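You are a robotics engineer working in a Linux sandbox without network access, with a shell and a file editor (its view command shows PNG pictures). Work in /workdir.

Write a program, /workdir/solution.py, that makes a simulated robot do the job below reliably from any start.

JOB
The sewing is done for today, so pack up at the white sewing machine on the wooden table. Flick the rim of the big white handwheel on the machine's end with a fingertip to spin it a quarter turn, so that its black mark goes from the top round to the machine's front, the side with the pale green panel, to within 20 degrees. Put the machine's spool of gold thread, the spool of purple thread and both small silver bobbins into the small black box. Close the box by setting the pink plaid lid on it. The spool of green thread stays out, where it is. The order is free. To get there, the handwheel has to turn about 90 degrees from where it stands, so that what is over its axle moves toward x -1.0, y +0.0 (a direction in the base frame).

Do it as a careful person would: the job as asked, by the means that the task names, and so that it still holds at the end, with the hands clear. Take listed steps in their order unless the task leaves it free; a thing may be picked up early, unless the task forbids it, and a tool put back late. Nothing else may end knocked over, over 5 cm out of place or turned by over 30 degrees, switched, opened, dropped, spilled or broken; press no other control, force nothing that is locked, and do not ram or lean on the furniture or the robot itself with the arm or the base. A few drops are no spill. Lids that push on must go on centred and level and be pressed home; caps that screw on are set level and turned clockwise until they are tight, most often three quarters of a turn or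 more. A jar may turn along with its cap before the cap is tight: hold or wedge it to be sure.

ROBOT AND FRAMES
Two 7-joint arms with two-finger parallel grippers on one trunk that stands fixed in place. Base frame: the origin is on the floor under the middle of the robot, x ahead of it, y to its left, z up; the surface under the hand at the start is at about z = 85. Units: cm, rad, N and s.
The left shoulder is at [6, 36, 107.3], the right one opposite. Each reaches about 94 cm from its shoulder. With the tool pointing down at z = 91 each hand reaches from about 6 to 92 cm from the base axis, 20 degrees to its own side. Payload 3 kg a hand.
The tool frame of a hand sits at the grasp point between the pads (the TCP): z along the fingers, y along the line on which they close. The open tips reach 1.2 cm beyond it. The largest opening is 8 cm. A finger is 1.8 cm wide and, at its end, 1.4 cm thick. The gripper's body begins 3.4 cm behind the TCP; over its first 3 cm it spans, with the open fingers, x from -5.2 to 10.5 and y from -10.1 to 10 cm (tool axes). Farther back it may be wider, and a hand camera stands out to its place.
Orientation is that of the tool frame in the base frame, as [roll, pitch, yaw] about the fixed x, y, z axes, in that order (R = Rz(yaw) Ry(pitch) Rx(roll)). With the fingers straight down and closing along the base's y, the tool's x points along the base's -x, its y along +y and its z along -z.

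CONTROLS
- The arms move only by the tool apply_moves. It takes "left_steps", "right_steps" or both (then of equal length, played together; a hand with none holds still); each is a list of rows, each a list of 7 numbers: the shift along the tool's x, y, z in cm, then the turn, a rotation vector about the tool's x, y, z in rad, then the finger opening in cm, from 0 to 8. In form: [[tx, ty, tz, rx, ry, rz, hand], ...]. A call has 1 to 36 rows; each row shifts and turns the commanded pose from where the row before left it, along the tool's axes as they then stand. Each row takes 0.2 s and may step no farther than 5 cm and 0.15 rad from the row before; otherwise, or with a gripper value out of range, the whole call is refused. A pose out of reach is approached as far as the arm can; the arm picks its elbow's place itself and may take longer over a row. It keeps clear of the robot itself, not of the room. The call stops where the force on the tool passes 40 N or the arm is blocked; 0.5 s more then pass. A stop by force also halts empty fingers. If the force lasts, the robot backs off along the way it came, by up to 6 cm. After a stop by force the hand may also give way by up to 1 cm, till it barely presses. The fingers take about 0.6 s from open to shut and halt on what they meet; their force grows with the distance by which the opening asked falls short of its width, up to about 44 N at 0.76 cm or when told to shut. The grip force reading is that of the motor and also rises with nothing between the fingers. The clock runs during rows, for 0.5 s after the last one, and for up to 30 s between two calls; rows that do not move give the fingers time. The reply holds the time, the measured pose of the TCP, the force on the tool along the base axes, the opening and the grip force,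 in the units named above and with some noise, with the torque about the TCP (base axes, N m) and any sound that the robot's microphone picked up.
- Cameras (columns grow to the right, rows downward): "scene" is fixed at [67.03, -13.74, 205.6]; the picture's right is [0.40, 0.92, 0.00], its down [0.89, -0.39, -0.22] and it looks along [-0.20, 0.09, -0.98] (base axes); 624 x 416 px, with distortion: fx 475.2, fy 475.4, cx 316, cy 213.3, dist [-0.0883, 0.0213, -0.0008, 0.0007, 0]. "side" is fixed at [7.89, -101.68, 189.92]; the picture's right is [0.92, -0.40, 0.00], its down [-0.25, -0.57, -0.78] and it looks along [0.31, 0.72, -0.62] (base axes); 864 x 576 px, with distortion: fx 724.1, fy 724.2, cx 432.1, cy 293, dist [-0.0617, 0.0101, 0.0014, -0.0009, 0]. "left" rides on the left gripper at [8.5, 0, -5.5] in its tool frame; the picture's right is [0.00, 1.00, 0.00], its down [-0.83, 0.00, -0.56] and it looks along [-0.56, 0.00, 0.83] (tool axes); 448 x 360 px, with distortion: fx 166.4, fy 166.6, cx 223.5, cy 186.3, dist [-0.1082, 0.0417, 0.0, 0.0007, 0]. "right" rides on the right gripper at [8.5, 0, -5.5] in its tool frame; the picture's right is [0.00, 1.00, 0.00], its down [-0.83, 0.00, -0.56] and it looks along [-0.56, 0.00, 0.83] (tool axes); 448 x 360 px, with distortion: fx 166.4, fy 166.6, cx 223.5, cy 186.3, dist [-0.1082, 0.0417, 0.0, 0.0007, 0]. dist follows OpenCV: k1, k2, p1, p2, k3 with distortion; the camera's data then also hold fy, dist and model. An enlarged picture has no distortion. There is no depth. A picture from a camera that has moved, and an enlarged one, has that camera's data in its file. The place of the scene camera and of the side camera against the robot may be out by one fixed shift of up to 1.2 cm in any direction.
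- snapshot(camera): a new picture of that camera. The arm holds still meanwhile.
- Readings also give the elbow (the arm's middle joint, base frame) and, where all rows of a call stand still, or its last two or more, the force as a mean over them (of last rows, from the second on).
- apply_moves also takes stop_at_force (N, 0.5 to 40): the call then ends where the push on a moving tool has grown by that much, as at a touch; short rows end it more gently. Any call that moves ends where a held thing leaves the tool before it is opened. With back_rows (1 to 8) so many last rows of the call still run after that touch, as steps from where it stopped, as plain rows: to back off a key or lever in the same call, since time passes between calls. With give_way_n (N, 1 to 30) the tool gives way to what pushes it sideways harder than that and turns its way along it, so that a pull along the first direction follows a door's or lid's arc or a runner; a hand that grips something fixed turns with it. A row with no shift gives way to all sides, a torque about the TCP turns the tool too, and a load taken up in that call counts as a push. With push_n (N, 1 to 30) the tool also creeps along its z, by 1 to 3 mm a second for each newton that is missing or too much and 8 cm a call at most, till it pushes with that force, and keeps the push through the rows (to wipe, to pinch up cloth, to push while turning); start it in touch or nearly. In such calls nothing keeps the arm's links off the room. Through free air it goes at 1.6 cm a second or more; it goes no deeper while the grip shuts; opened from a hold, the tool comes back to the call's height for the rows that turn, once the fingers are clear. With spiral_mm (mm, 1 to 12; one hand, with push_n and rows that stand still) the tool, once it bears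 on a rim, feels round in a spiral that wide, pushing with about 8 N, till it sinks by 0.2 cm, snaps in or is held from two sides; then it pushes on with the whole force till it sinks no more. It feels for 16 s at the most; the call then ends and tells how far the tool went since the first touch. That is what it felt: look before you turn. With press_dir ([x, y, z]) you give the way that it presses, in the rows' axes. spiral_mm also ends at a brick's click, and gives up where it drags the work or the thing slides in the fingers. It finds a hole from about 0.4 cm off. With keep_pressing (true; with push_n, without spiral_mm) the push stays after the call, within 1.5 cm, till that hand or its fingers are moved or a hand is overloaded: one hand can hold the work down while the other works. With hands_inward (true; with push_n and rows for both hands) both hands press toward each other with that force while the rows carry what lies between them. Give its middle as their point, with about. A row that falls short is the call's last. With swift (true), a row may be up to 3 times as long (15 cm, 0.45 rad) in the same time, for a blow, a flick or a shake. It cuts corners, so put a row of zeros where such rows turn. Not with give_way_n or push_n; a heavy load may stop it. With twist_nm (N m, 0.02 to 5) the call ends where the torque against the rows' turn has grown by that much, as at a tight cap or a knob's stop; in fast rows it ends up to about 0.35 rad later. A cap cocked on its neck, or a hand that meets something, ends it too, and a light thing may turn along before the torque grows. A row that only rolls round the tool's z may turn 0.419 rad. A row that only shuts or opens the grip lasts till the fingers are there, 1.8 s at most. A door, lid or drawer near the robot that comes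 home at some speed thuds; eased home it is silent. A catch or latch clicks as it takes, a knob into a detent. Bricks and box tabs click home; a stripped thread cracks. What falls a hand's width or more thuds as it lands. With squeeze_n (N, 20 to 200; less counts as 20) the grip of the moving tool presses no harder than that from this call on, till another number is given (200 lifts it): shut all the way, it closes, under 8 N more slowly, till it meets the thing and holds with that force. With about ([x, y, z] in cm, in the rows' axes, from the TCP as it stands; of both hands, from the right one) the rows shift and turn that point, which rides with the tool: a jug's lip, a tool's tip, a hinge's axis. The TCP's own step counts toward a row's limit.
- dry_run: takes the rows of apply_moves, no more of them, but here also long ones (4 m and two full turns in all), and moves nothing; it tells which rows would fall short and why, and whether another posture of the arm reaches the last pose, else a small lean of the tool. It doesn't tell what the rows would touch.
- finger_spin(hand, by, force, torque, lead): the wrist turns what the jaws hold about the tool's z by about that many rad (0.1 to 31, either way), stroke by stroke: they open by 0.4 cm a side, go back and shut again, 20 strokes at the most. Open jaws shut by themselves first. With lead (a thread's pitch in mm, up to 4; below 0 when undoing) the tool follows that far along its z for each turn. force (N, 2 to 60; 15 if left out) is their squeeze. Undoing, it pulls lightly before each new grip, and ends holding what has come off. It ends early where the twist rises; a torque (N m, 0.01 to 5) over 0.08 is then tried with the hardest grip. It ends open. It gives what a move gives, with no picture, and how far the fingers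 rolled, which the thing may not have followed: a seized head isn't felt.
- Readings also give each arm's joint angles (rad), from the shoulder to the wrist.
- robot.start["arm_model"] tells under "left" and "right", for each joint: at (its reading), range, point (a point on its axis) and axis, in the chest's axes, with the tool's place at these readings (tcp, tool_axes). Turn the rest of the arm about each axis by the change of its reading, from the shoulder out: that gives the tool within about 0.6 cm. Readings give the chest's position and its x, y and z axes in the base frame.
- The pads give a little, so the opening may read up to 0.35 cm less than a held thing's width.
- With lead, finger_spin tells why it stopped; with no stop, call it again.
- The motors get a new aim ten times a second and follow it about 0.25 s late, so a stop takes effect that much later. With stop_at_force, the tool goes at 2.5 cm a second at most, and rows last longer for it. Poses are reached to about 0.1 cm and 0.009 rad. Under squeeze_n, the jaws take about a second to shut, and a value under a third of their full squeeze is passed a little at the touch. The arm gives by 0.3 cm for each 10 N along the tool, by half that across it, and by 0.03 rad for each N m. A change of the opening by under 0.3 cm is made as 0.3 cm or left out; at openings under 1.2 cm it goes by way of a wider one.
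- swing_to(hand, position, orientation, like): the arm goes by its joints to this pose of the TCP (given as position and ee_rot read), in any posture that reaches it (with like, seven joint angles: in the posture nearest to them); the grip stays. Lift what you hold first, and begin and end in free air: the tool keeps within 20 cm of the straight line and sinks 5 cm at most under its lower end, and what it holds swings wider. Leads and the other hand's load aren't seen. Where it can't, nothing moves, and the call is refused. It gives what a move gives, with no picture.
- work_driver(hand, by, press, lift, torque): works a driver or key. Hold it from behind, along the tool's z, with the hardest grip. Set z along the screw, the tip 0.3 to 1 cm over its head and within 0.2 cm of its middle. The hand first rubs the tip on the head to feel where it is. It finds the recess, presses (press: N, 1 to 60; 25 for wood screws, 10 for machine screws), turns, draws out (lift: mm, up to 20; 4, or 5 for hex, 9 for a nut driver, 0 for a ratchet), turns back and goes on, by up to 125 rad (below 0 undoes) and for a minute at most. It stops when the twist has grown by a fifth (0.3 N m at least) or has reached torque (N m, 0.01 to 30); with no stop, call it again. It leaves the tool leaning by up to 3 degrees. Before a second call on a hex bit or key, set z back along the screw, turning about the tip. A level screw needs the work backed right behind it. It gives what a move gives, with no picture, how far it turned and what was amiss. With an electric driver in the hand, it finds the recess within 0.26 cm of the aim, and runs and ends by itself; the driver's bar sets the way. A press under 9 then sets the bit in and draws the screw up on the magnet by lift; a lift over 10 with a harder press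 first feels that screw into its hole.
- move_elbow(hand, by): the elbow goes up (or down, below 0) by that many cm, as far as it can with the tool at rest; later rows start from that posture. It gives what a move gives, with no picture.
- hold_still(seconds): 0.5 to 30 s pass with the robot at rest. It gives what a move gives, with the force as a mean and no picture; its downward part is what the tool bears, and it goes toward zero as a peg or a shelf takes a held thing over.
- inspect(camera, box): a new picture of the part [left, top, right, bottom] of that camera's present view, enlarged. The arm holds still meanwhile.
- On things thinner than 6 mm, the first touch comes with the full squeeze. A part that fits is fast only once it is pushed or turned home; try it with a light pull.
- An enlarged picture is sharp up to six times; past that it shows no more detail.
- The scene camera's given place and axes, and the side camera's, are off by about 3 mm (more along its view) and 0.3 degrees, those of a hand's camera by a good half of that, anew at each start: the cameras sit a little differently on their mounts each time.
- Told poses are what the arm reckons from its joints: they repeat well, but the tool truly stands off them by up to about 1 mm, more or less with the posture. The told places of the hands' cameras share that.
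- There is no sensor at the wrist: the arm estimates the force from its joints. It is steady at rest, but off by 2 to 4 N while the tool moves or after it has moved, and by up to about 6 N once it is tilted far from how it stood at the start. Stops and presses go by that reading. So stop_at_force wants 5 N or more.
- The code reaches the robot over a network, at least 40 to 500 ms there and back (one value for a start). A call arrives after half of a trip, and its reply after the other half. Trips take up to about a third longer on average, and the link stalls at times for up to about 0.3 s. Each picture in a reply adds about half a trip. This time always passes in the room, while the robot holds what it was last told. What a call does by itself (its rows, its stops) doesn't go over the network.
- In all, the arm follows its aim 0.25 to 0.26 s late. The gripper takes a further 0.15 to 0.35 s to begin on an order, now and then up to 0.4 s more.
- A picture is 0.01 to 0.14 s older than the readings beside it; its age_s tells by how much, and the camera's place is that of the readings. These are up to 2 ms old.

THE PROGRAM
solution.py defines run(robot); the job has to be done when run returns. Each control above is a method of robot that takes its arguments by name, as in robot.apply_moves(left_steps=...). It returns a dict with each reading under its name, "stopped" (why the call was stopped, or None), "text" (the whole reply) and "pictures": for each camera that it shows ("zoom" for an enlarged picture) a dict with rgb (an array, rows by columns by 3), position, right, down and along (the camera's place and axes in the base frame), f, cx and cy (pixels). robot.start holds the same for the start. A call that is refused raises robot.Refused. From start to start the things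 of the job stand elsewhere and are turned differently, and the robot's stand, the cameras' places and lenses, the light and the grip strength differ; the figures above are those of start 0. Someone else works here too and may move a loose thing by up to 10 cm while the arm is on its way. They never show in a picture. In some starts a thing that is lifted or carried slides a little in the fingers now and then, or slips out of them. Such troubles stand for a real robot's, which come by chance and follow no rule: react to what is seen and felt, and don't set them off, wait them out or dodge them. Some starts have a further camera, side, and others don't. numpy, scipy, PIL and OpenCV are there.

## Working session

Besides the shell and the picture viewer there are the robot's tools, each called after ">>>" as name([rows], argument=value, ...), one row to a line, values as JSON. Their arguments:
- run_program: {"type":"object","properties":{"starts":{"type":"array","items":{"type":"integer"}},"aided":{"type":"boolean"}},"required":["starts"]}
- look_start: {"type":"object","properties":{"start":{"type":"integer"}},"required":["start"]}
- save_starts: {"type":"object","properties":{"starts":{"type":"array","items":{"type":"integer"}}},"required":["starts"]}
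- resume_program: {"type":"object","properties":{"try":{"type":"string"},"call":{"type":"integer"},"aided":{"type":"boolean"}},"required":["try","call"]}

Start 0 reads:
time: 0.0
left_position: [37.7, 16.23, 142.16]
left_ee_rot: [-3.141, 0.0, 3.141]
left_ft_force: [0.0, 0.0, 0.0]
left_torque: [0.0, 0.0, 0.0]
left_grip_width: 8.0
left_finger_force: 0.0
left_joint angles: [0.3, -0.361, 0.173, 1.508, 0.066, 1.99, 0.489]
left_elbow: [2.21, 35.71, 139.7]
right_position: [37.74, -16.01, 143.28]
right_ee_rot: [3.141, 0.0, 3.142]
right_ft_force: [0.0, 0.0, 0.0]
right_torque: [0.0, 0.0, 0.0]
right_grip_width: 8.0
right_finger_force: 0.0
right_joint angles: [0.347, -0.332, 0.145, 1.449, 0.052, 2.021, 0.508]
right_elbow: [3.19, -35.71, 139.8]
chest position: [0.01, 0.0, 107.28]
chest axes: [[1.0, 0.0, 0.0], [0.0, 1.0, 0.0], [0.0, 0.0, 1.0]]
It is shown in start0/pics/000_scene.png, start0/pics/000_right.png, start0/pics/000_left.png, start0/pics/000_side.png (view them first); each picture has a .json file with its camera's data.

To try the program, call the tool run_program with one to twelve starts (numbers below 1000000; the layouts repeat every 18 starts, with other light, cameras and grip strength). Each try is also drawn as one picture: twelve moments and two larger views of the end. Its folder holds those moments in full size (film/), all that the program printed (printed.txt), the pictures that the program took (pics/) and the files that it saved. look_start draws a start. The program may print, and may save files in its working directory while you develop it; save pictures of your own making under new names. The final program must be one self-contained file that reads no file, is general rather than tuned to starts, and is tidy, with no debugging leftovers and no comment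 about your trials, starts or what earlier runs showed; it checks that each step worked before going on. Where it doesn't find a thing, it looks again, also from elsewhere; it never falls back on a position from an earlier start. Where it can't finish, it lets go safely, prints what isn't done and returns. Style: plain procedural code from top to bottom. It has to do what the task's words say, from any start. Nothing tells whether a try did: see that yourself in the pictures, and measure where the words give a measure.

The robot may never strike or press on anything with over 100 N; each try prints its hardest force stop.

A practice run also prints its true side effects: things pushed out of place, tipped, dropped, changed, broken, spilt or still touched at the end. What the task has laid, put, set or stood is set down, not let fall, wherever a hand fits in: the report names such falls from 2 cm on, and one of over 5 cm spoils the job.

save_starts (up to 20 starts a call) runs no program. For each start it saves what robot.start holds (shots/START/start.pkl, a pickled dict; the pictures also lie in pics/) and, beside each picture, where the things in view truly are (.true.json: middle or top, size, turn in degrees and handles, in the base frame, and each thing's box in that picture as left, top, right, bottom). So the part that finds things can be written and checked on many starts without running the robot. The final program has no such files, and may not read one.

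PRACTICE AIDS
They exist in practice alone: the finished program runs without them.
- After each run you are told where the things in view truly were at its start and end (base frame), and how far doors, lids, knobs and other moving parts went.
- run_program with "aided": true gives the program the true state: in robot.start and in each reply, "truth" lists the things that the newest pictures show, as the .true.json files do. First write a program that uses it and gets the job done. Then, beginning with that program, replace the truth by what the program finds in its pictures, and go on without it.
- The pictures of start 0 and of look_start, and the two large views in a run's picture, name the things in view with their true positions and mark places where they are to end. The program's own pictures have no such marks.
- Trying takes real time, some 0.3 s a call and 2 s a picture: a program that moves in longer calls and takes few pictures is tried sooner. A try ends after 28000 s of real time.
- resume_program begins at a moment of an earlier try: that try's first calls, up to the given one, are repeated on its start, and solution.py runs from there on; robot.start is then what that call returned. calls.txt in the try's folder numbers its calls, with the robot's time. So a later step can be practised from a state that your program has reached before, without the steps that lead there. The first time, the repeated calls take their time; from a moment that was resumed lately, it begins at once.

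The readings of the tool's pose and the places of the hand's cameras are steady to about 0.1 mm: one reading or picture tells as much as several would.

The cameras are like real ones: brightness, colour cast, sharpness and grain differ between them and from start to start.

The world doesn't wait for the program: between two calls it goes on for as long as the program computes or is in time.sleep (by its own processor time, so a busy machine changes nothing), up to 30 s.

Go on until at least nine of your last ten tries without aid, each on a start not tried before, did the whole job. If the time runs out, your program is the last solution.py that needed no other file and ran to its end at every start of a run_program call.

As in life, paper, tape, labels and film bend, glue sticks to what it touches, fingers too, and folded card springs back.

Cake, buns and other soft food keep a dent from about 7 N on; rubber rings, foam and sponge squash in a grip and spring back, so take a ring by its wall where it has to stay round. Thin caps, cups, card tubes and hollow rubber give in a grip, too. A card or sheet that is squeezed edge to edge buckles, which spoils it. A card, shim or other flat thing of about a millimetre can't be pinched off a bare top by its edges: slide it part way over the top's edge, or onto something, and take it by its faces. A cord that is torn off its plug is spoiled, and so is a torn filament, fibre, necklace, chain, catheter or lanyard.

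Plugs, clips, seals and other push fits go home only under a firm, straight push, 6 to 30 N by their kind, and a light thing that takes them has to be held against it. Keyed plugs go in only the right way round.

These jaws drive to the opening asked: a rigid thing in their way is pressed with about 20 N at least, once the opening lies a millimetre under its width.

```bash
cd /workdir; ls -laR . | head -50; cat start0/pics/*.json | head -150; nproc; free -g; python3 -V; pip list 2>/dev/null
```

```text
.:
total 16
drwxr-xr-x  4 agent agent 4096 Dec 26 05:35 .
drwxr-xr-x 22 root  root  4096 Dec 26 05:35 ..
drwxr-xr-x  2 agent agent 4096 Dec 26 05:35 pics
drwxr-xr-x  3 agent agent 4096 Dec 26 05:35 start0

./pics:
total 8
drwxr-xr-x 2 agent agent 4096 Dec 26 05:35 .
drwxr-xr-x 4 agent agent 4096 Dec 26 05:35 ..

./start0:
total 12
drwxr-xr-x 3 agent agent 4096 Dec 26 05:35 .
drwxr-xr-x 4 agent agent 4096 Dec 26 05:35 ..
drwxr-xr-x 2 agent agent 4096 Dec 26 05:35 pics

./start0/pics:
total 1432
drwxr-xr-x 2 agent agent   4096 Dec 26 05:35 .
drwxr-xr-x 3 agent agent   4096 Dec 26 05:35 ..
-rw-r--r-- 1 agent agent    266 Jan  1  1970 000_left.json
-rw-r--r-- 1 agent agent 208920 Jan  1  1970 000_left.png
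-rw-r--r-- 1 agent agent    267 Jan  1  1970 000_right.json
-rw-r--r-- 1 agent agent 189401 Jan  1  1970 000_right.png
-rw-r--r-- 1 agent agent    274 Jan  1  1970 000_scene.json
-rw-r--r-- 1 agent agent 396547 Jan  1  1970 000_scene.png
-rw-r--r-- 1 agent agent    275 Jan  1  1970 000_side.json
-rw-r--r-- 1 agent agent 636272 Jan  1  1970 000_side.png
{"position": [29.29, 16.17, 147.57], "right": [0.0003, 1.0, 0.0006], "down": [0.8271, -0.0006, 0.562], "along": [0.562, 0.0003, -0.8271], "f": 166.4, "cx": 223.5, "cy": 186.3, "fy": 166.6, "dist": [-0.1082, 0.0417, 0.0, 0.0007, 0], "model": "radial", "age_s": 0.028}{"position": [29.11, -16.04, 148.68], "right": [0.0006, 1.0, 0.0006], "down": [0.8272, -0.0008, 0.562], "along": [0.562, 0.0001, -0.8272], "f": 166.4, "cx": 223.5, "cy": 186.3, "fy": 166.6, "dist": [-0.1082, 0.0417, 0.0, 0.0007, 0], "model": "radial", "age_s": 0.024}{"position": [67.03, -13.74, 205.6], "right": [0.4032, 0.9151, 0.0], "down": [0.8936, -0.3937, -0.2155], "along": [-0.1972, 0.0869, -0.9765], "f": 475.2, "cx": 316.0, "cy": 213.3, "fy": 475.4, "dist": [-0.0883, 0.0213, -0.0008, 0.0007, 0], "model": "radial", "age_s": 0.037}{"position": [7.89, -101.68, 189.92], "right": [0.9164, -0.4003, 0.0], "down": [-0.2486, -0.569, -0.7839], "along": [0.3138, 0.7183, -0.6209], "f": 724.1, "cx": 432.1, "cy": 293.0, "fy": 724.2, "dist": [-0.0617, 0.0101, 0.0014, -0.0009, 0], "model": "radial", "age_s": 0.017}2
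               total        used        free      shared  buff/cache   available
Mem:               3           0           3           0           0           3
Swap:              0           0           0
Python 3.13.15
```

View /workdir/start0/pics/000_scene.png

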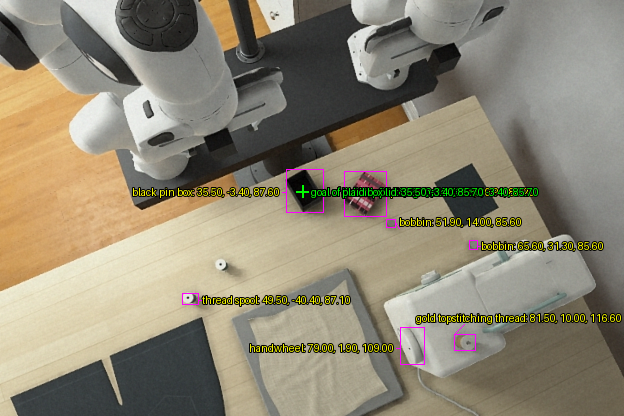

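View /workdir/start0/pics/000_side.png

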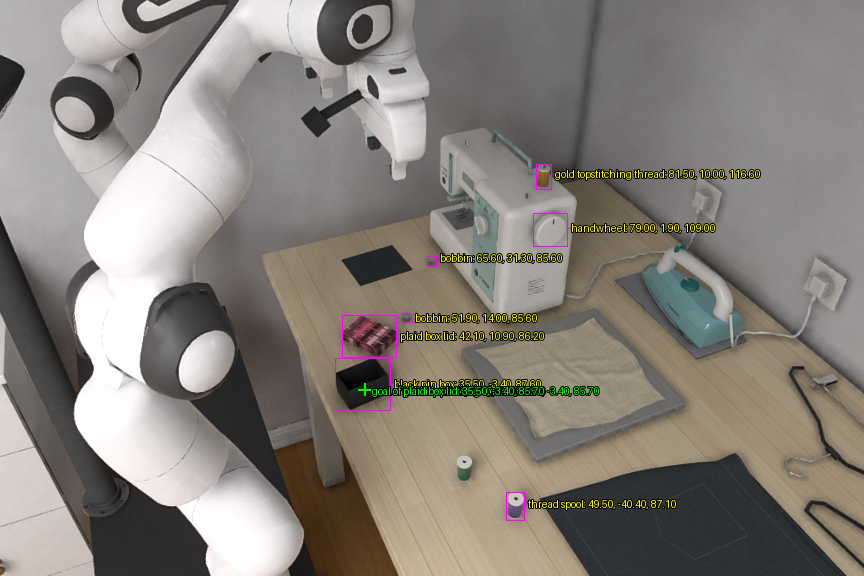

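View /workdir/start0/pics/000_left.png

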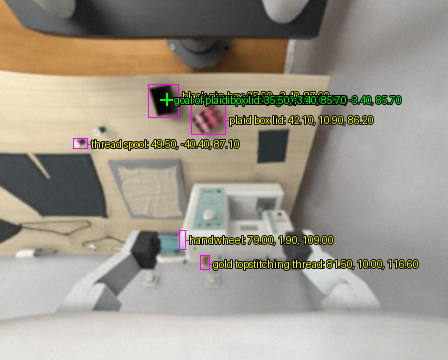

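View /workdir/start0/pics/000_right.png

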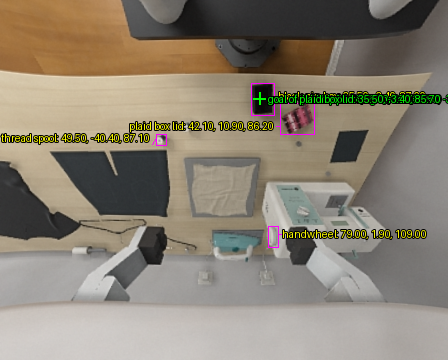

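>>> save_starts(starts=[0,1,2,3,4,5,6,7,8,9,10,11,12,13,14,15,16,17])

```text
shots/0: start.pkl, pics/000_scene.true.json, pics/000_right.true.json, pics/000_left.true.json, pics/000_side.true.json
shots/1: start.pkl, pics/000_scene.true.json, pics/000_right.true.json, pics/000_left.true.json, pics/000_side.true.json
shots/2: start.pkl, pics/000_scene.true.json, pics/000_right.true.json, pics/000_left.true.json, pics/000_side.true.json
shots/3: start.pkl, pics/000_scene.true.json, pics/000_right.true.json, pics/000_left.true.json, pics/000_side.true.json
shots/4: start.pkl, pics/000_scene.true.json, pics/000_right.true.json, pics/000_left.true.json, pics/000_side.true.json
shots/5: start.pkl, pics/000_scene.true.json, pics/000_right.true.json, pics/000_left.true.json, pics/000_side.true.json
shots/6: start.pkl, pics/000_scene.true.json, pics/000_right.true.json, pics/000_left.true.json, pics/000_side.true.json
shots/7: start.pkl, pics/000_scene.true.json, pics/000_right.true.json, pics/000_left.true.json, pics/000_side.true.json
shots/8: start.pkl, pics/000_scene.true.json, pics/000_right.true.json, pics/000_left.true.json, pics/000_side.true.json
shots/9: start.pkl, pics/000_scene.true.json, pics/000_right.true.json, pics/000_left.true.json, pics/000_side.true.json
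shots/10: start.pkl, pics/000_scene.true.json, pics/000_right.true.json, pics/000_left.true.json, pics/000_side.true.json
shots/11: start.pkl, pics/000_scene.true.json, pics/000_right.true.json, pics/000_left.true.json, pics/000_side.true.json
shots/12: start.pkl, pics/000_scene.true.json, pics/000_right.true.json, pics/000_left.true.json, pics/000_side.true.json
shots/13: start.pkl, pics/000_scene.true.json, pics/000_right.true.json, pics/000_left.true.json, pics/000_side.true.json
shots/14: start.pkl, pics/000_scene.true.json, pics/000_right.true.json, pics/000_left.true.json, pics/000_side.true.json
shots/15: start.pkl, pics/000_scene.true.json, pics/000_right.true.json, pics/000_left.true.json, pics/000_side.true.json
shots/16: start.pkl, pics/000_scene.true.json, pics/000_right.true.json, pics/000_left.true.json, pics/000_side.true.json
shots/17: start.pkl, pics/000_scene.true.json, pics/000_right.true.json, pics/000_left.true.json, pics/000_side.true.json
```

```bash
cd /workdir; ls -R shots | head -40; python3 -c "import cv2,scipy,numpy,PIL;print(cv2.__version__,scipy.__version__,numpy.__version__,PIL.__version__)"; python3 -c "import matplotlib" ; python3 -c "import sklearn"
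```

```text
shots:
0
1
10
11
12
13
14
15
16
17
2
3
4
5
6
7
8
9

shots/0:
pics
start.pkl

shots/0/pics:
000_left.json
000_left.png
000_left.true.json
000_right.json
000_right.png
000_right.true.json
000_scene.json
000_scene.png
000_scene.true.json
000_side.json
000_side.png
000_side.true.json

shots/1:
pics
4.12.0 1.16.1 2.3.5 12.3.0Traceback (most recent call last):
  File "<string>", line 1, in <module>
    import matplotlib
ModuleNotFoundError: No module named 'matplotlib'
Traceback (most recent call last):
  File "<string>", line 1, in <module>
    import sklearn
ModuleNotFoundError: No module named 'sklearn'
```

```bash
cd /workdir; cat shots/0/pics/000_side.true.json; echo; cat shots/0/pics/000_scene.true.json; python3 -c "
import pickle
d=pickle.load(open('shots/0/start.pkl','rb'))
for k,v in d.items():
    if k=='pictures':
        for c,p in v.items(): print(c,{a:(b if a!='rgb' else (b.shape,b.dtype)) for a,b in p.items()})
    else: print(k,repr(v))
"
```

```text
{"time_s": 0.0, "things": [{"name": "handwheel", "centre": [79.0, 1.9, 109.0], "handles": [[79.0, 1.8, 109.0]], "moves": "turns", "axis": [0.0, -1.0, 0.0], "pivot": [79.0, 2.0, 109.0], "now": -0.0, "shut_open": [0.0, 360.0], "box": [533, 213, 567, 246]}, {"name": "bobbin", "centre": [65.6, 31.3, 85.6], "size": [2.0, 2.0, 1.2], "yaw": 40.0, "tilt": 0, "foot_top_z": [85.0, 86.2], "box": [427, 256, 436, 266]}, {"name": "black pin box", "centre": [35.5, -3.4, 87.6], "size": [8.8, 6.0, 5.2], "yaw": 7.0, "tilt": 0, "foot_top_z": [85.0, 90.2], "box": [335, 358, 390, 410]}, {"name": "bobbin", "centre": [51.9, 14.0, 85.6], "size": [2.0, 2.0, 1.2], "yaw": 64.0, "tilt": 0, "foot_top_z": [85.0, 86.2], "box": [401, 313, 411, 322]}, {"name": "gold topstitching thread", "centre": [81.5, 10.0, 116.6], "size": [2.6,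 2.6, 4.2], "yaw": -90.0, "tilt": 0, "foot_top_z": [114.5, 118.7], "box": [536, 164, 551, 189]}, {"name": "thread spool", "centre": [49.5, -40.4, 87.1], "size": [2.6, 2.6, 4.2], "yaw": 118.0, "tilt": 0, "foot_top_z": [85.0, 89.2], "box": [506, 492, 524, 520]}, {"name": "plaid box lid", "centre": [42.1, 10.9, 86.2], "size": [9.6, 6.8, 2.4], "yaw": 122.0, "tilt": 0, "foot_top_z": [85.0, 87.4], "box": [342, 315, 396, 357]}]}
{"time_s": 0.0, "things": [{"name": "handwheel", "centre": [79.0, 1.9, 109.0], "handles": [[79.0, 1.8, 109.0]], "moves": "turns", "axis": [0.0, -1.0, 0.0], "pivot": [79.0, 2.0, 109.0], "now": -0.0, "shut_open": [0.0, 360.0], "box": [400, 327, 424, 364]}, {"name": "bobbin", "centre": [65.6, 31.3, 85.6], "size": [2.0, 2.0, 1.2], "yaw": 40.0, "tilt": 0, "foot_top_z": [85.0, 86.2], "box": [469, 240, 477, 249]}, {"name": "black pin box", "centre": [35.5, -3.4, 87.6], "size": [8.8, 6.0, 5.2], "yaw": 7.0, "tilt": 0, "foot_top_z": [85.0, 90.2], "box": [286, 169, 323, 212]}, {"name": "bobbin", "centre": [51.9, 14.0, 85.6], "size": [2.0, 2.0, 1.2], "yaw": 64.0, "tilt": 0, "foot_top_z": [85.0, 86.2], "box": [386, 219, 395, 227]}, {"name": "gold topstitching thread", "centre": [81.5, 10.0, 116.6], "size": [2.6, 2.6, 4.2], "yaw": -90.0, "tilt": 0, "foot_top_z": [114.5, 118.7], "box": [454, 334, 475, 350]}, {"name": "thread spool", "centre": [49.5, -40.4, 87.1], "size": [2.6, 2.6, 4.2], "yaw": 118.0, "tilt": 0, "foot_top_z": [85.0, 89.2], "box": [182, 293, 198, 304]}, {"name": "plaid box lid", "centre": [42.1, 10.9, 86.2], "size": [9.6, 6.8, 2.4], "yaw": 122.0, "tilt": 0, "foot_top_z": [85.0, 87.4], "box": [344, 171, 386, 216]}]}stopped None
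text 'time: 0.0\nleft_position: [37.7, 16.23, 142.16]\nleft_ee_rot: [-3.141, 0.0, 3.141]\nleft_ft_force: [0.0, 0.0, 0.0]\nleft_torque: [0.0, 0.0, 0.0]\nleft_grip_width: 8.0\nleft_finger_force: 0.0\nleft_joint angles: [0.3, -0.361, 0.173, 1.508, 0.066, 1.99, 0.489]\nleft_elbow: [2.21, 35.71, 139.7]\nright_position: [37.74, -16.01, 143.28]\nright_ee_rot: [3.141, 0.0, 3.142]\nright_ft_force: [0.0, 0.0, 0.0]\nright_torque: [0.0, 0.0, 0.0]\nright_grip_width: 8.0\nright_finger_force: 0.0\nright_joint angles: [0.347, -0.332, 0.145, 1.449, 0.052, 2.021, 0.508]\nright_elbow: [3.19, -35.71, 139.8]\nchest position: [0.01, 0.0, 107.28]\nchest axes: [[1.0, 0.0, 0.0], [0.0, 1.0, 0.0], [0.0, 0.0, 1.0]]'
time 0.0
left_position [37.7, 16.23, 142.16]
left_ee_rot [-3.141, 0.0, 3.141]
left_ft_force [0.0, 0.0, 0.0]
left_torque [0.0, 0.0, 0.0]
left_grip_width 8.0
left_finger_force 0.0
left_joint angles [0.3, -0.361, 0.173, 1.508, 0.066, 1.99, 0.489]
left_elbow [2.21, 35.71, 139.7]
right_position [37.74, -16.01, 143.28]
right_ee_rot [3.141, 0.0, 3.142]
right_ft_force [0.0, 0.0, 0.0]
right_torque [0.0, 0.0, 0.0]
right_grip_width 8.0
right_finger_force 0.0
right_joint angles [0.347, -0.332, 0.145, 1.449, 0.052, 2.021, 0.508]
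right_elbow [3.19, -35.71, 139.8]
chest position [0.01, 0.0, 107.28]
chest axes [[1.0, 0.0, 0.0], [0.0, 1.0, 0.0], [0.0, 0.0, 1.0]]
scene {'position': array([ 67.03, -13.74, 205.6 ]), 'right': array([0.4032, 0.9151, 0.    ]), 'down': array([ 0.8936, -0.3937, -0.2155]), 'along': array([-0.1972,  0.0869, -0.9765]), 'f': 475.2, 'cx': 316.0, 'cy': 213.3, 'fy': 475.4, 'dist': array([-0.0883,  0.0213, -0.0008,  0.0007,  0.    ]), 'model': 'radial', 'age_s': 0.037, 'rgb': ((416, 624, 3), dtype('uint8'))}
right {'position': array([ 29.11, -16.04, 148.68]), 'right': array([6.e-04, 1.e+00, 6.e-04]), 'down': array([ 8.272e-01, -8.000e-04,  5.620e-01]), 'along': array([ 5.620e-01,  1.000e-04, -8.272e-01]), 'f': 166.4, 'cx': 223.5, 'cy': 186.3, 'fy': 166.6, 'dist': array([-0.1082,  0.0417,  0.    ,  0.0007,  0.    ]), 'model': 'radial', 'age_s': 0.024, 'rgb': ((360, 448, 3), dtype('uint8'))}
left {'position': array([ 29.29,  16.17, 147.57]), 'right': array([3.e-04, 1.e+00, 6.e-04]), 'down': array([ 8.271e-01, -6.000e-04,  5.620e-01]), 'along': array([ 5.620e-01,  3.000e-04, -8.271e-01]), 'f': 166.4, 'cx': 223.5, 'cy': 186.3, 'fy': 166.6, 'dist': array([-0.1082,  0.0417,  0.    ,  0.0007,  0.    ]), 'model': 'radial', 'age_s': 0.028, 'rgb': ((360, 448, 3), dtype('uint8'))}
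side {'position': array([   7.89, -101.68,  189.92]), 'right': array([ 0.9164, -0.4003,  0.    ]), 'down': array([-0.2486, -0.569 , -0.7839]), 'along': array([ 0.3138,  0.7183, -0.6209]), 'f': 724.1, 'cx': 432.1, 'cy': 293.0, 'fy': 724.2, 'dist': array([-0.0617,  0.0101,  0.0014, -0.0009,  0.    ]), 'model': 'radial', 'age_s': 0.017, 'rgb': ((576, 864, 3), dtype('uint8'))}
arm_model {'left': {'at': [0.29985, -0.36146, 0.17244, 1.50796, 0.06597, 1.98898, 0.48834], 'range': [[-2.86234, 2.86234], [-1.72788, 1.72788], [-2.86234, 2.86234], [0.10472, 3.03687], [-2.86234, 2.86234], [-0.57596, 3.12414], [-3.64774, 2.07694]], 'point': [[6.0, 36.0, 0.0], [6.0, 36.0, 0.0], [-4.68, 39.3, 29.56], [2.17, 35.7, 32.43], [29.94, 20.33, 55.56], [29.94, 20.33, 55.56], [37.72, 16.2, 44.87]], 'axis': [[0.0, 0.0, -1.0], [0.2953, 0.9554, 0.0], [0.3379, -0.1045, -0.9354], [0.4443, 0.8938, 0.0607], [-0.8069, 0.4286, -0.4065], [0.469, 0.8832, 0.0004], [-0.0006, -0.0001, 1.0]], 'slides': [False, False, False, False, False, False, False], 'tcp': [37.72, 16.21, 34.87], 'tool_axes': [[-1.0, -0.0002, -0.0006], [-0.0002, 1.0, 0.0001], [0.0006, 0.0001, -1.0]]}, 'right': {'at': [0.3475, -0.33144, 0.14539, 1.44793, 0.05236, 2.02057, 0.50772], 'range': [[-2.86234, 2.86234], [-1.72788, 1.72788], [-2.86234, 2.86234], [0.10472, 3.03687], [-2.86234, 2.86234], [-0.57596, 3.12414], [-3.64774, 2.07694]], 'point': [[6.0, -36.0, 0.0], [6.0, -36.0, 0.0], [-3.67, -39.5, 29.88], [3.18, -35.75, 32.54], [30.04, -20.3, 56.67], [30.04, -20.3, 56.67], [37.74, -16.02, 45.98]], 'axis': [[0.0, 0.0, 1.0], [-0.3405, 0.9402, 0.0], [-0.3059, -0.1108, 0.9456], [-0.4657, 0.8837, -0.0471], [0.7866, 0.4378, 0.4354], [-0.4863, 0.8738, 0.0], [0.0006, 0.0004, -1.0]], 'slides': [False, False, False, False, False, False, False], 'tcp': [37.75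, -16.02, 35.98], 'tool_axes': [[-1.0, -0.0001, -0.0006], [-0.0001, 1.0, 0.0004], [0.0006, 0.0004, -1.0]]}}
```

```bash
cd /workdir; cat > dump.py <<'E'
import pickle,json,sys,os
import numpy as np
for s in map(int,sys.argv[1:]):
    d=pickle.load(open(f'shots/{s}/start.pkl','rb'))
    T={}
    for c in d['pictures']:
        for t in json.load(open(f'shots/{s}/pics/000_{c}.true.json'))['things']:
            T[(t['name'],tuple(t['centre']))]=t
    print('==',s,list(d['pictures']),'L',d['left_position'],'R',d['right_position'],'chest',d['chest position'],'scene',d['pictures']['scene']['position'],d['pictures']['scene']['rgb'].shape, d['pictures']['left']['f'])
    for k in sorted(T):
        t=T[k];print('   ',t['name'][:10],t['centre'],t.get('size',''),t.get('yaw',''),t.get('axis',''),t.get('now',''),t.get('tilt',''))
E
python3 dump.py $(seq 0 17)
```

```text
== 0 ['scene', 'right', 'left', 'side'] L [37.7, 16.23, 142.16] R [37.74, -16.01, 143.28] chest [0.01, 0.0, 107.28] scene [ 67.03 -13.74 205.6 ] (416, 624, 3) 166.4
    black pin  [35.5, -3.4, 87.6] [8.8, 6.0, 5.2] 7.0   0
    bobbin [51.9, 14.0, 85.6] [2.0, 2.0, 1.2] 64.0   0
    bobbin [65.6, 31.3, 85.6] [2.0, 2.0, 1.2] 40.0   0
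    gold topst [81.5, 10.0, 116.6] [2.6, 2.6, 4.2] -90.0   0
    handwheel [79.0, 1.9, 109.0]   [0.0, -1.0, 0.0] -0.0 
    plaid box  [42.1, 10.9, 86.2] [9.6, 6.8, 2.4] 122.0   0
    thread spo [49.5, -40.4, 87.1] [2.6, 2.6, 4.2] 118.0   0
== 1 ['scene', 'right', 'left', 'side'] L [36.47, 18.79, 144.05] R [39.3, -11.9, 141.6] chest [0.01, -0.01, 107.3] scene [ 71.41  -6.37 198.5 ] (416, 624, 3) 166.4
    black pin  [41.5, -4.0, 87.6] [8.8, 6.0, 5.2] 100.0   0
    bobbin [47.9, 10.9, 85.6] [2.0, 2.0, 1.2] 25.0   0
    bobbin [59.1, 23.9, 85.6] [2.0, 2.0, 1.2] -102.0   0
    gold topst [76.5, 10.0, 116.6] [2.6, 2.6, 4.2] -90.0   0
    handwheel [74.0, 1.9, 109.0]   [0.0, -1.0, 0.0] -0.0 
    plaid box  [49.5, 21.6, 86.2] [9.6, 6.8, 2.4] -59.0   0
    thread spo [51.7, -36.9, 87.1] [2.6, 2.6, 4.2] -115.0   0
== 2 ['scene', 'right', 'left', 'side'] L [42.92, 22.67, 142.09] R [45.42, -17.01, 138.79] chest [-0.0, -0.01, 107.31] scene [ 73.69  15.12 232.59] (416, 624, 3) 166.4
    black pin  [32.8, -3.1, 87.6] [8.8, 6.0, 5.2] 178.0   0
    bobbin [37.7, 24.6, 85.6] [2.0, 2.0, 1.2] -3.0   0
    bobbin [65.1, 6.5, 85.6] [2.0, 2.0, 1.2] -62.0   0
    gold topst [81.5, 10.0, 116.6] [2.6, 2.6, 4.2] -90.0   0
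    handwheel [79.0, 1.9, 109.0]   [0.0, -1.0, 0.0] -0.0 
    plaid box  [38.5, 7.5, 86.2] [9.6, 6.8, 2.4] -81.0   0
    stitch dia [68.5, 11.7, 107.2]   [1.0, 0.0, 0.0] -40.0 
    thread spo [31.1, -16.7, 87.1] [2.6, 2.6, 4.2] 19.0   0
== 3 ['scene', 'right', 'left', 'side'] L [31.47, 11.85, 146.21] R [42.03, -24.25, 143.37] chest [-0.01, 0.0, 107.3] scene [ 48.6    1.37 197.24] (416, 624, 3) 166.4
    black pin  [36.0, -6.3, 87.6] [8.8, 6.0, 5.2] 115.0   0
    bobbin [45.0, -2.4, 85.6] [2.0, 2.0, 1.2] 76.0   0
    bobbin [51.9, 2.5, 85.6] [2.0, 2.0, 1.2] 18.0   0
    gold topst [71.5, 5.0, 116.6] [2.6, 2.6, 4.2] -90.0   0
    handwheel [69.0, -3.1, 109.0]   [0.0, -1.0, 0.0] -0.0 
    plaid box  [24.8, 8.1, 86.2] [9.6, 6.8, 2.4] 165.0   0
    thread spo [27.4, -8.1, 87.1] [2.6, 2.6, 4.2] -52.0   0
== 4 ['scene', 'right', 'left', 'side'] L [37.19, 17.37, 143.77] R [38.73, -13.61, 140.51] chest [-0.01, -0.01, 107.29] scene [ 68.43  -3.17 190.63] (416, 624, 3) 166.4
    black pin  [23.8, -8.8, 87.6] [8.8, 6.0, 5.2] -152.0   0
    bobbin [31.3, 24.9, 85.6] [2.0, 2.0, 1.2] 1.0   0
    bobbin [55.5, 8.6, 85.6] [2.0, 2.0, 1.2] 166.0   0
    gold topst [71.5, 10.0, 116.6] [2.6, 2.6, 4.2] -90.0   0
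    handwheel [69.0, 1.9, 109.0]   [0.0, -1.0, 0.0] -0.0 
    plaid box  [25.1, 6.0, 86.2] [9.6, 6.8, 2.4] -4.0   0
    stitch dia [58.5, 11.7, 107.2]   [1.0, 0.0, 0.0] -40.0 
    thread spo [31.7, -19.3, 87.1] [2.6, 2.6, 4.2] -65.0   0
== 5 ['scene', 'right', 'left', 'side'] L [41.02, 25.88, 137.79] R [38.18, -15.1, 143.79] chest [-0.01, 0.02, 107.31] scene [ 58.17   7.58 195.65] (416, 624, 3) 166.4
    black pin  [22.0, -5.4, 87.6] [8.8, 6.0, 5.2] -95.0   0
    bobbin [27.9, 19.7, 85.6] [2.0, 2.0, 1.2] -94.0   0
    bobbin [55.3, 12.2, 85.6] [2.0, 2.0, 1.2] 40.0   0
    gold topst [71.5, 15.0, 116.6] [2.6, 2.6, 4.2] -90.0   0
    handwheel [69.0, 6.9, 109.0]   [0.0, -1.0, 0.0] -0.0 
    plaid box  [38.1, 12.6, 86.2] [9.6, 6.8, 2.4] 171.0   0
    presser fo [62.0, 34.9, 103.2]   [0.0, -1.0, 0.0] 0.0 
    stitch dia [58.5, 16.7, 107.2]   [1.0, 0.0, 0.0] -40.0 
    thread spo [39.5, -4.7, 87.1] [2.6, 2.6, 4.2] -160.0   0
== 6 ['scene', 'right', 'left', 'side'] L [43.67, 36.88, 144.27] R [33.01, -6.13, 141.67] chest [0.01, 0.0, 107.31] scene [ 46.85  13.24 204.29] (416, 624, 3) 166.4
    black pin  [34.1, 12.9, 87.6] [8.8, 6.0, 5.2] 45.0   0
    bobbin [43.5, 31.7, 85.6] [2.0, 2.0, 1.2] 113.0   0
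    bobbin [51.2, 21.5, 85.6] [2.0, 2.0, 1.2] -21.0   0
    gold topst [76.5, 25.0, 116.6] [2.6, 2.6, 4.2] -90.0   0
    handwheel [74.0, 16.9, 109.0]   [0.0, -1.0, 0.0] -0.0 
    plaid box  [32.3, 30.3, 86.2] [9.6, 6.8, 2.4] -44.0   0
    stitch dia [63.5, 26.7, 107.2]   [1.0, 0.0, 0.0] -40.0 
    thread spo [41.7, -23.0, 87.1] [2.6, 2.6, 4.2] 63.0   0
== 7 ['scene', 'right', 'left', 'side'] L [30.94, 13.03, 145.18] R [44.22, -19.86, 140.13] chest [0.02, -0.0, 107.32] scene [ 87.32   3.84 200.82] (416, 624, 3) 166.4
    black pin  [40.0, -5.6, 87.6] [8.8, 6.0, 5.2] -20.0   0
    bobbin [54.8, 13.3, 85.6] [2.0, 2.0, 1.2] -163.0   0
    bobbin [69.5, 34.0, 85.6] [2.0, 2.0, 1.2] -39.0   0
    gold topst [86.5, 15.0, 116.6] [2.6, 2.6, 4.2] -90.0   0
    handwheel [84.0, 6.9, 109.0]   [0.0, -1.0, 0.0] -0.0 
    plaid box  [38.8, 11.7, 86.2] [9.6, 6.8, 2.4] -116.0   0
    thread spo [52.0, -34.1, 87.1] [2.6, 2.6, 4.2] -67.0   0
== 8 ['scene', 'right', 'left', 'side'] L [51.16, 28.63, 137.38] R [32.6, -8.31, 142.99] chest [-0.0, 0.02, 107.31] scene [ 57.08   2.98 196.01] (416, 624, 3) 166.4
    black pin  [40.9, -1.1, 87.6] [8.8, 6.0, 5.2] 77.0   0
    bobbin [35.8, 22.5, 85.6] [2.0, 2.0, 1.2] 90.0   0
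    bobbin [39.8, 26.7, 85.6] [2.0, 2.0, 1.2] 76.0   0
    gold topst [71.5, 10.0, 116.6] [2.6, 2.6, 4.2] -90.0   0
    handwheel [69.0, 1.9, 109.0]   [0.0, -1.0, 0.0] -0.0 
    plaid box  [26.3, 9.4, 86.2] [9.6, 6.8, 2.4] -160.0   0
    presser fo [62.0, 29.9, 103.2]   [0.0, -1.0, 0.0] 0.0 
    sewing mac [67.9, 22.4, 102.2] [39.2, 17.2, 34.5] -90.0   0
    start and  [61.4, 37.0, 104.0]   [1.0, 0.0, 0.0] -0.0 
    stitch dia [58.5, 11.7, 107.2]   [1.0, 0.0, 0.0] -40.0 
    thread spo [30.0, -10.8, 87.1] [2.6, 2.6, 4.2] -76.0   0
== 9 ['scene', 'right', 'left', 'side'] L [44.0, 20.44, 141.73] R [31.95, -10.35, 146.16] chest [-0.01, 0.0, 107.3] scene [ 54.97  11.6  200.34] (416, 624, 3) 166.4
    black pin  [48.1, -3.0, 87.6] [8.8, 6.0, 5.2] 139.0   0
    bobbin [52.9, 7.2, 85.6] [2.0, 2.0, 1.2] -1.0   0
    bobbin [60.1, 16.5, 85.6] [2.0, 2.0, 1.2] -166.0   0
    gold topst [86.5, 15.0, 116.6] [2.6, 2.6, 4.2] -90.0   0
    handwheel [84.0, 6.9, 109.0]   [0.0, -1.0, 0.0] -0.0 
    plaid box  [44.7, 17.0, 86.2] [9.6, 6.8, 2.4] 50.0   0
    thread spo [47.5, -11.8, 87.1] [2.6, 2.6, 4.2] 150.0   0
== 10 ['scene', 'right', 'left', 'side'] L [42.79, 22.79, 142.79] R [32.36, -9.14, 146.53] chest [-0.0, 0.02, 107.3] scene [ 46.97 -27.35 202.64] (416, 624, 3) 166.4
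    black pin  [42.0, -4.6, 87.6] [8.8, 6.0, 5.2] 167.0   0
    bobbin [56.9, 30.8, 85.6] [2.0, 2.0, 1.2] 137.0   0
    bobbin [61.0, 19.0, 85.6] [2.0, 2.0, 1.2] -158.0   0
    gold topst [76.5, 15.0, 116.6] [2.6, 2.6, 4.2] -90.0   0
    handwheel [74.0, 6.9, 109.0]   [0.0, -1.0, 0.0] -0.0 
    plaid box  [40.0, 21.1, 86.2] [9.6, 6.8, 2.4] 172.0   0
    stitch dia [63.5, 16.7, 107.2]   [1.0, 0.0, 0.0] -40.0 
    thread spo [28.6, -25.0, 87.1] [2.6, 2.6, 4.2] -98.0   0
== 11 ['scene', 'right', 'left', 'side'] L [28.98, 16.99, 147.15] R [30.49, -14.12, 146.68] chest [-0.01, 0.01, 107.31] scene [ 53.92   3.22 202.06] (416, 624, 3) 166.4
    black pin  [40.3, -8.8, 87.6] [8.8, 6.0, 5.2] -72.0   0
    bobbin [36.0, 24.0, 85.6] [2.0, 2.0, 1.2] 39.0   0
    bobbin [40.6, 23.4, 85.6] [2.0, 2.0, 1.2] 105.0   0
    gold topst [76.5, 15.0, 116.6] [2.6, 2.6, 4.2] -90.0   0
    handwheel [74.0, 6.9, 109.0]   [0.0, -1.0, 0.0] -0.0 
    plaid box  [27.2, 2.1, 86.2] [9.6, 6.8, 2.4] 9.0   0
    thread spo [31.9, -19.8, 87.1] [2.6, 2.6, 4.2] -143.0   0
== 12 ['scene', 'right', 'left', 'side'] L [47.88, 19.46, 137.27] R [43.8, -20.91, 137.72] chest [-0.01, 0.02, 107.32] scene [ 32.45   5.87 196.83] (416, 624, 3) 166.4
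    black pin  [27.2, -9.4, 87.6] [8.8, 6.0, 5.2] -22.0   0
    bobbin [43.2, 5.5, 85.6] [2.0, 2.0, 1.2] -18.0   0
    bobbin [50.1, 12.7, 85.6] [2.0, 2.0, 1.2] -96.0   0
    gold topst [71.5, 15.0, 116.6] [2.6, 2.6, 4.2] -90.0   0
    handwheel [69.0, 6.9, 109.0]   [0.0, -1.0, 0.0] -0.0 
    plaid box  [27.8, 4.1, 86.2] [9.6, 6.8, 2.4] 7.0   0
    presser fo [62.0, 34.9, 103.2]   [0.0, -1.0, 0.0] 0.0 
    sewing mac [67.9, 27.4, 102.2] [39.2, 17.2, 34.5] -90.0   0
    stitch dia [58.5, 16.7, 107.2]   [1.0, 0.0, 0.0] -40.0 
    thread spo [38.4, -32.5, 87.1] [2.6, 2.6, 4.2] -94.0   0
== 13 ['scene', 'right', 'left', 'side'] L [36.33, 19.17, 143.92] R [38.88, -13.24, 140.38] chest [-0.03, 0.01, 107.29] scene [ 81.82   2.43 226.32] (416, 624, 3) 166.4
    black pin  [36.5, -12.4, 87.6] [8.8, 6.0, 5.2] -42.0   0
    bobbin [42.3, 19.7, 85.6] [2.0, 2.0, 1.2] -105.0   0
    bobbin [49.1, -4.2, 85.6] [2.0, 2.0, 1.2] -4.0   0
    gold topst [81.5, 10.0, 116.6] [2.6, 2.6, 4.2] -90.0   0
    handwheel [79.0, 1.9, 109.0]   [0.0, -1.0, 0.0] -0.0 
    plaid box  [32.6, 10.0, 86.2] [9.6, 6.8, 2.4] 75.0   0
    thread spo [34.7, -3.7, 87.1] [2.6, 2.6, 4.2] 27.0   0
== 14 ['scene', 'right', 'left', 'side'] L [41.71, 24.83, 142.8] R [38.29, -14.91, 143.48] chest [-0.01, -0.01, 107.29] scene [ 65.02  11.97 194.86] (416, 624, 3) 166.4
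    black pin  [23.2, 1.8, 87.6] [8.8, 6.0, 5.2] 143.0   0
    bobbin [41.5, -4.8, 85.6] [2.0, 2.0, 1.2] -17.0   0
    bobbin [55.9, 29.3, 85.6] [2.0, 2.0, 1.2] 22.0   0
    gold topst [71.5, 5.0, 116.6] [2.6, 2.6, 4.2] -90.0   0
    handwheel [69.0, -3.1, 109.0]   [0.0, -1.0, 0.0] -0.0 
    plaid box  [30.1, 15.2, 86.2] [9.6, 6.8, 2.4] 56.0   0
    presser fo [62.0, 24.9, 103.2]   [0.0, -1.0, 0.0] 0.0 
    stitch dia [58.5, 6.7, 107.2]   [1.0, 0.0, 0.0] -40.0 
    thread spo [24.0, -7.2, 87.1] [2.6, 2.6, 4.2] -177.0   0
== 15 ['scene', 'right', 'left', 'side'] L [37.8, 16.14, 143.98] R [32.33, -9.16, 145.99] chest [-0.0, -0.01, 107.31] scene [ 49.9  -33.13 193.22] (416, 624, 3) 166.4
    black pin  [28.6, -10.2, 87.6] [8.8, 6.0, 5.2] -130.0   0
    bobbin [41.4, 18.5, 85.6] [2.0, 2.0, 1.2] -62.0   0
    bobbin [46.7, 24.9, 85.6] [2.0, 2.0, 1.2] -74.0   0
    gold topst [76.5, 15.0, 116.6] [2.6, 2.6, 4.2] -90.0   0
    handwheel [74.0, 6.9, 109.0]   [0.0, -1.0, 0.0] -0.0 
    plaid box  [29.7, 7.9, 86.2] [9.6, 6.8, 2.4] -101.0   0
    stitch dia [63.5, 16.7, 107.2]   [1.0, 0.0, 0.0] -40.0 
    thread spo [35.8, -26.6, 87.1] [2.6, 2.6, 4.2] 116.0   0
== 16 ['scene', 'right', 'left', 'side'] L [31.72, 11.25, 145.05] R [32.03, -10.11, 145.94] chest [0.0, 0.02, 107.29] scene [ 49.39 -10.21 206.35] (416, 624, 3) 166.4
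    black pin  [22.9, -3.1, 87.6] [8.8, 6.0, 5.2] -93.0   0
    bobbin [34.5, 0.5, 85.6] [2.0, 2.0, 1.2] 138.0   0
    bobbin [55.6, 31.3, 85.6] [2.0, 2.0, 1.2] 42.0   0
    gold topst [71.5, 10.0, 116.6] [2.6, 2.6, 4.2] -90.0   0
    handwheel [69.0, 1.9, 109.0]   [0.0, -1.0, 0.0] -0.0 
    plaid box  [29.8, 13.1, 86.2] [9.6, 6.8, 2.4] -147.0   0
    thread spo [44.7, -32.2, 87.1] [2.6, 2.6, 4.2] 159.0   0
== 17 ['scene', 'right', 'left', 'side'] L [38.34, 14.58, 142.11] R [31.06, -12.95, 147.01] chest [0.0, -0.02, 107.3] scene [ 45.29  -9.57 207.91] (416, 624, 3) 166.4
    black pin  [35.7, -5.9, 87.6] [8.8, 6.0, 5.2] 2.0   0
    bobbin [39.8, 27.7, 85.6] [2.0, 2.0, 1.2] 49.0   0
    bobbin [52.9, 28.4, 85.6] [2.0, 2.0, 1.2] -53.0   0
    gold topst [71.5, 10.0, 116.6] [2.6, 2.6, 4.2] -90.0   0
    handwheel [69.0, 1.9, 109.0]   [0.0, -1.0, 0.0] -0.0 
    plaid box  [28.6, 17.9, 86.2] [9.6, 6.8, 2.4] 128.0   0
    stitch dia [58.5, 11.7, 107.2]   [1.0, 0.0, 0.0] -40.0 
    thread spo [27.1, -33.8, 87.1] [2.6, 2.6, 4.2] -33.0   0
```

```bash
cd /workdir; mkdir -p v; cat > mont.py <<'E'
import sys,cv2,numpy as np
def mont(ims,cols,out=None,labels=None,scale=1):
    h=max(i.shape[0] for i in ims);w=max(i.shape[1] for i in ims)
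    rows=(len(ims)+cols-1)//cols
    M=np.zeros((rows*h,cols*w,3),np.uint8)
    for k,i in enumerate(ims):
        i=i.copy()
        if i.ndim==2: i=cv2.cvtColor(i,cv2.COLOR_GRAY2BGR)
        if labels: cv2.putText(i,str(labels[k]),(4,16),0,0.55,(0,255,255),2)
        M[k//cols*h:k//cols*h+i.shape[0],k%cols*w:k%cols*w+i.shape[1]]=i
    if scale!=1: M=cv2.resize(M,None,fx=scale,fy=scale,interpolation=cv2.INTER_AREA if scale<1 else cv2.INTER_CUBIC)
    if out: cv2.imwrite(out,M)
    return M
if __name__=='__main__':
    out,cols,scale=sys.argv[1],int(sys.argv[2]),float(sys.argv[3])
    fs=sys.argv[4:]
    mont([cv2.imread(f) for f in fs],cols,out,[f.split('/')[-1][:-4] if 'shots' not in f else f.split('/')[1] for f in fs],scale)
E
python3 mont.py v/a.png 3 1 $(for i in $(seq 0 8); do echo shots/$i/pics/000_scene.png; done)
python3 mont.py v/b.png 3 1 $(for i in $(seq 9 17); do echo shots/$i/pics/000_scene.png; done)
```

```text
(no output)
```

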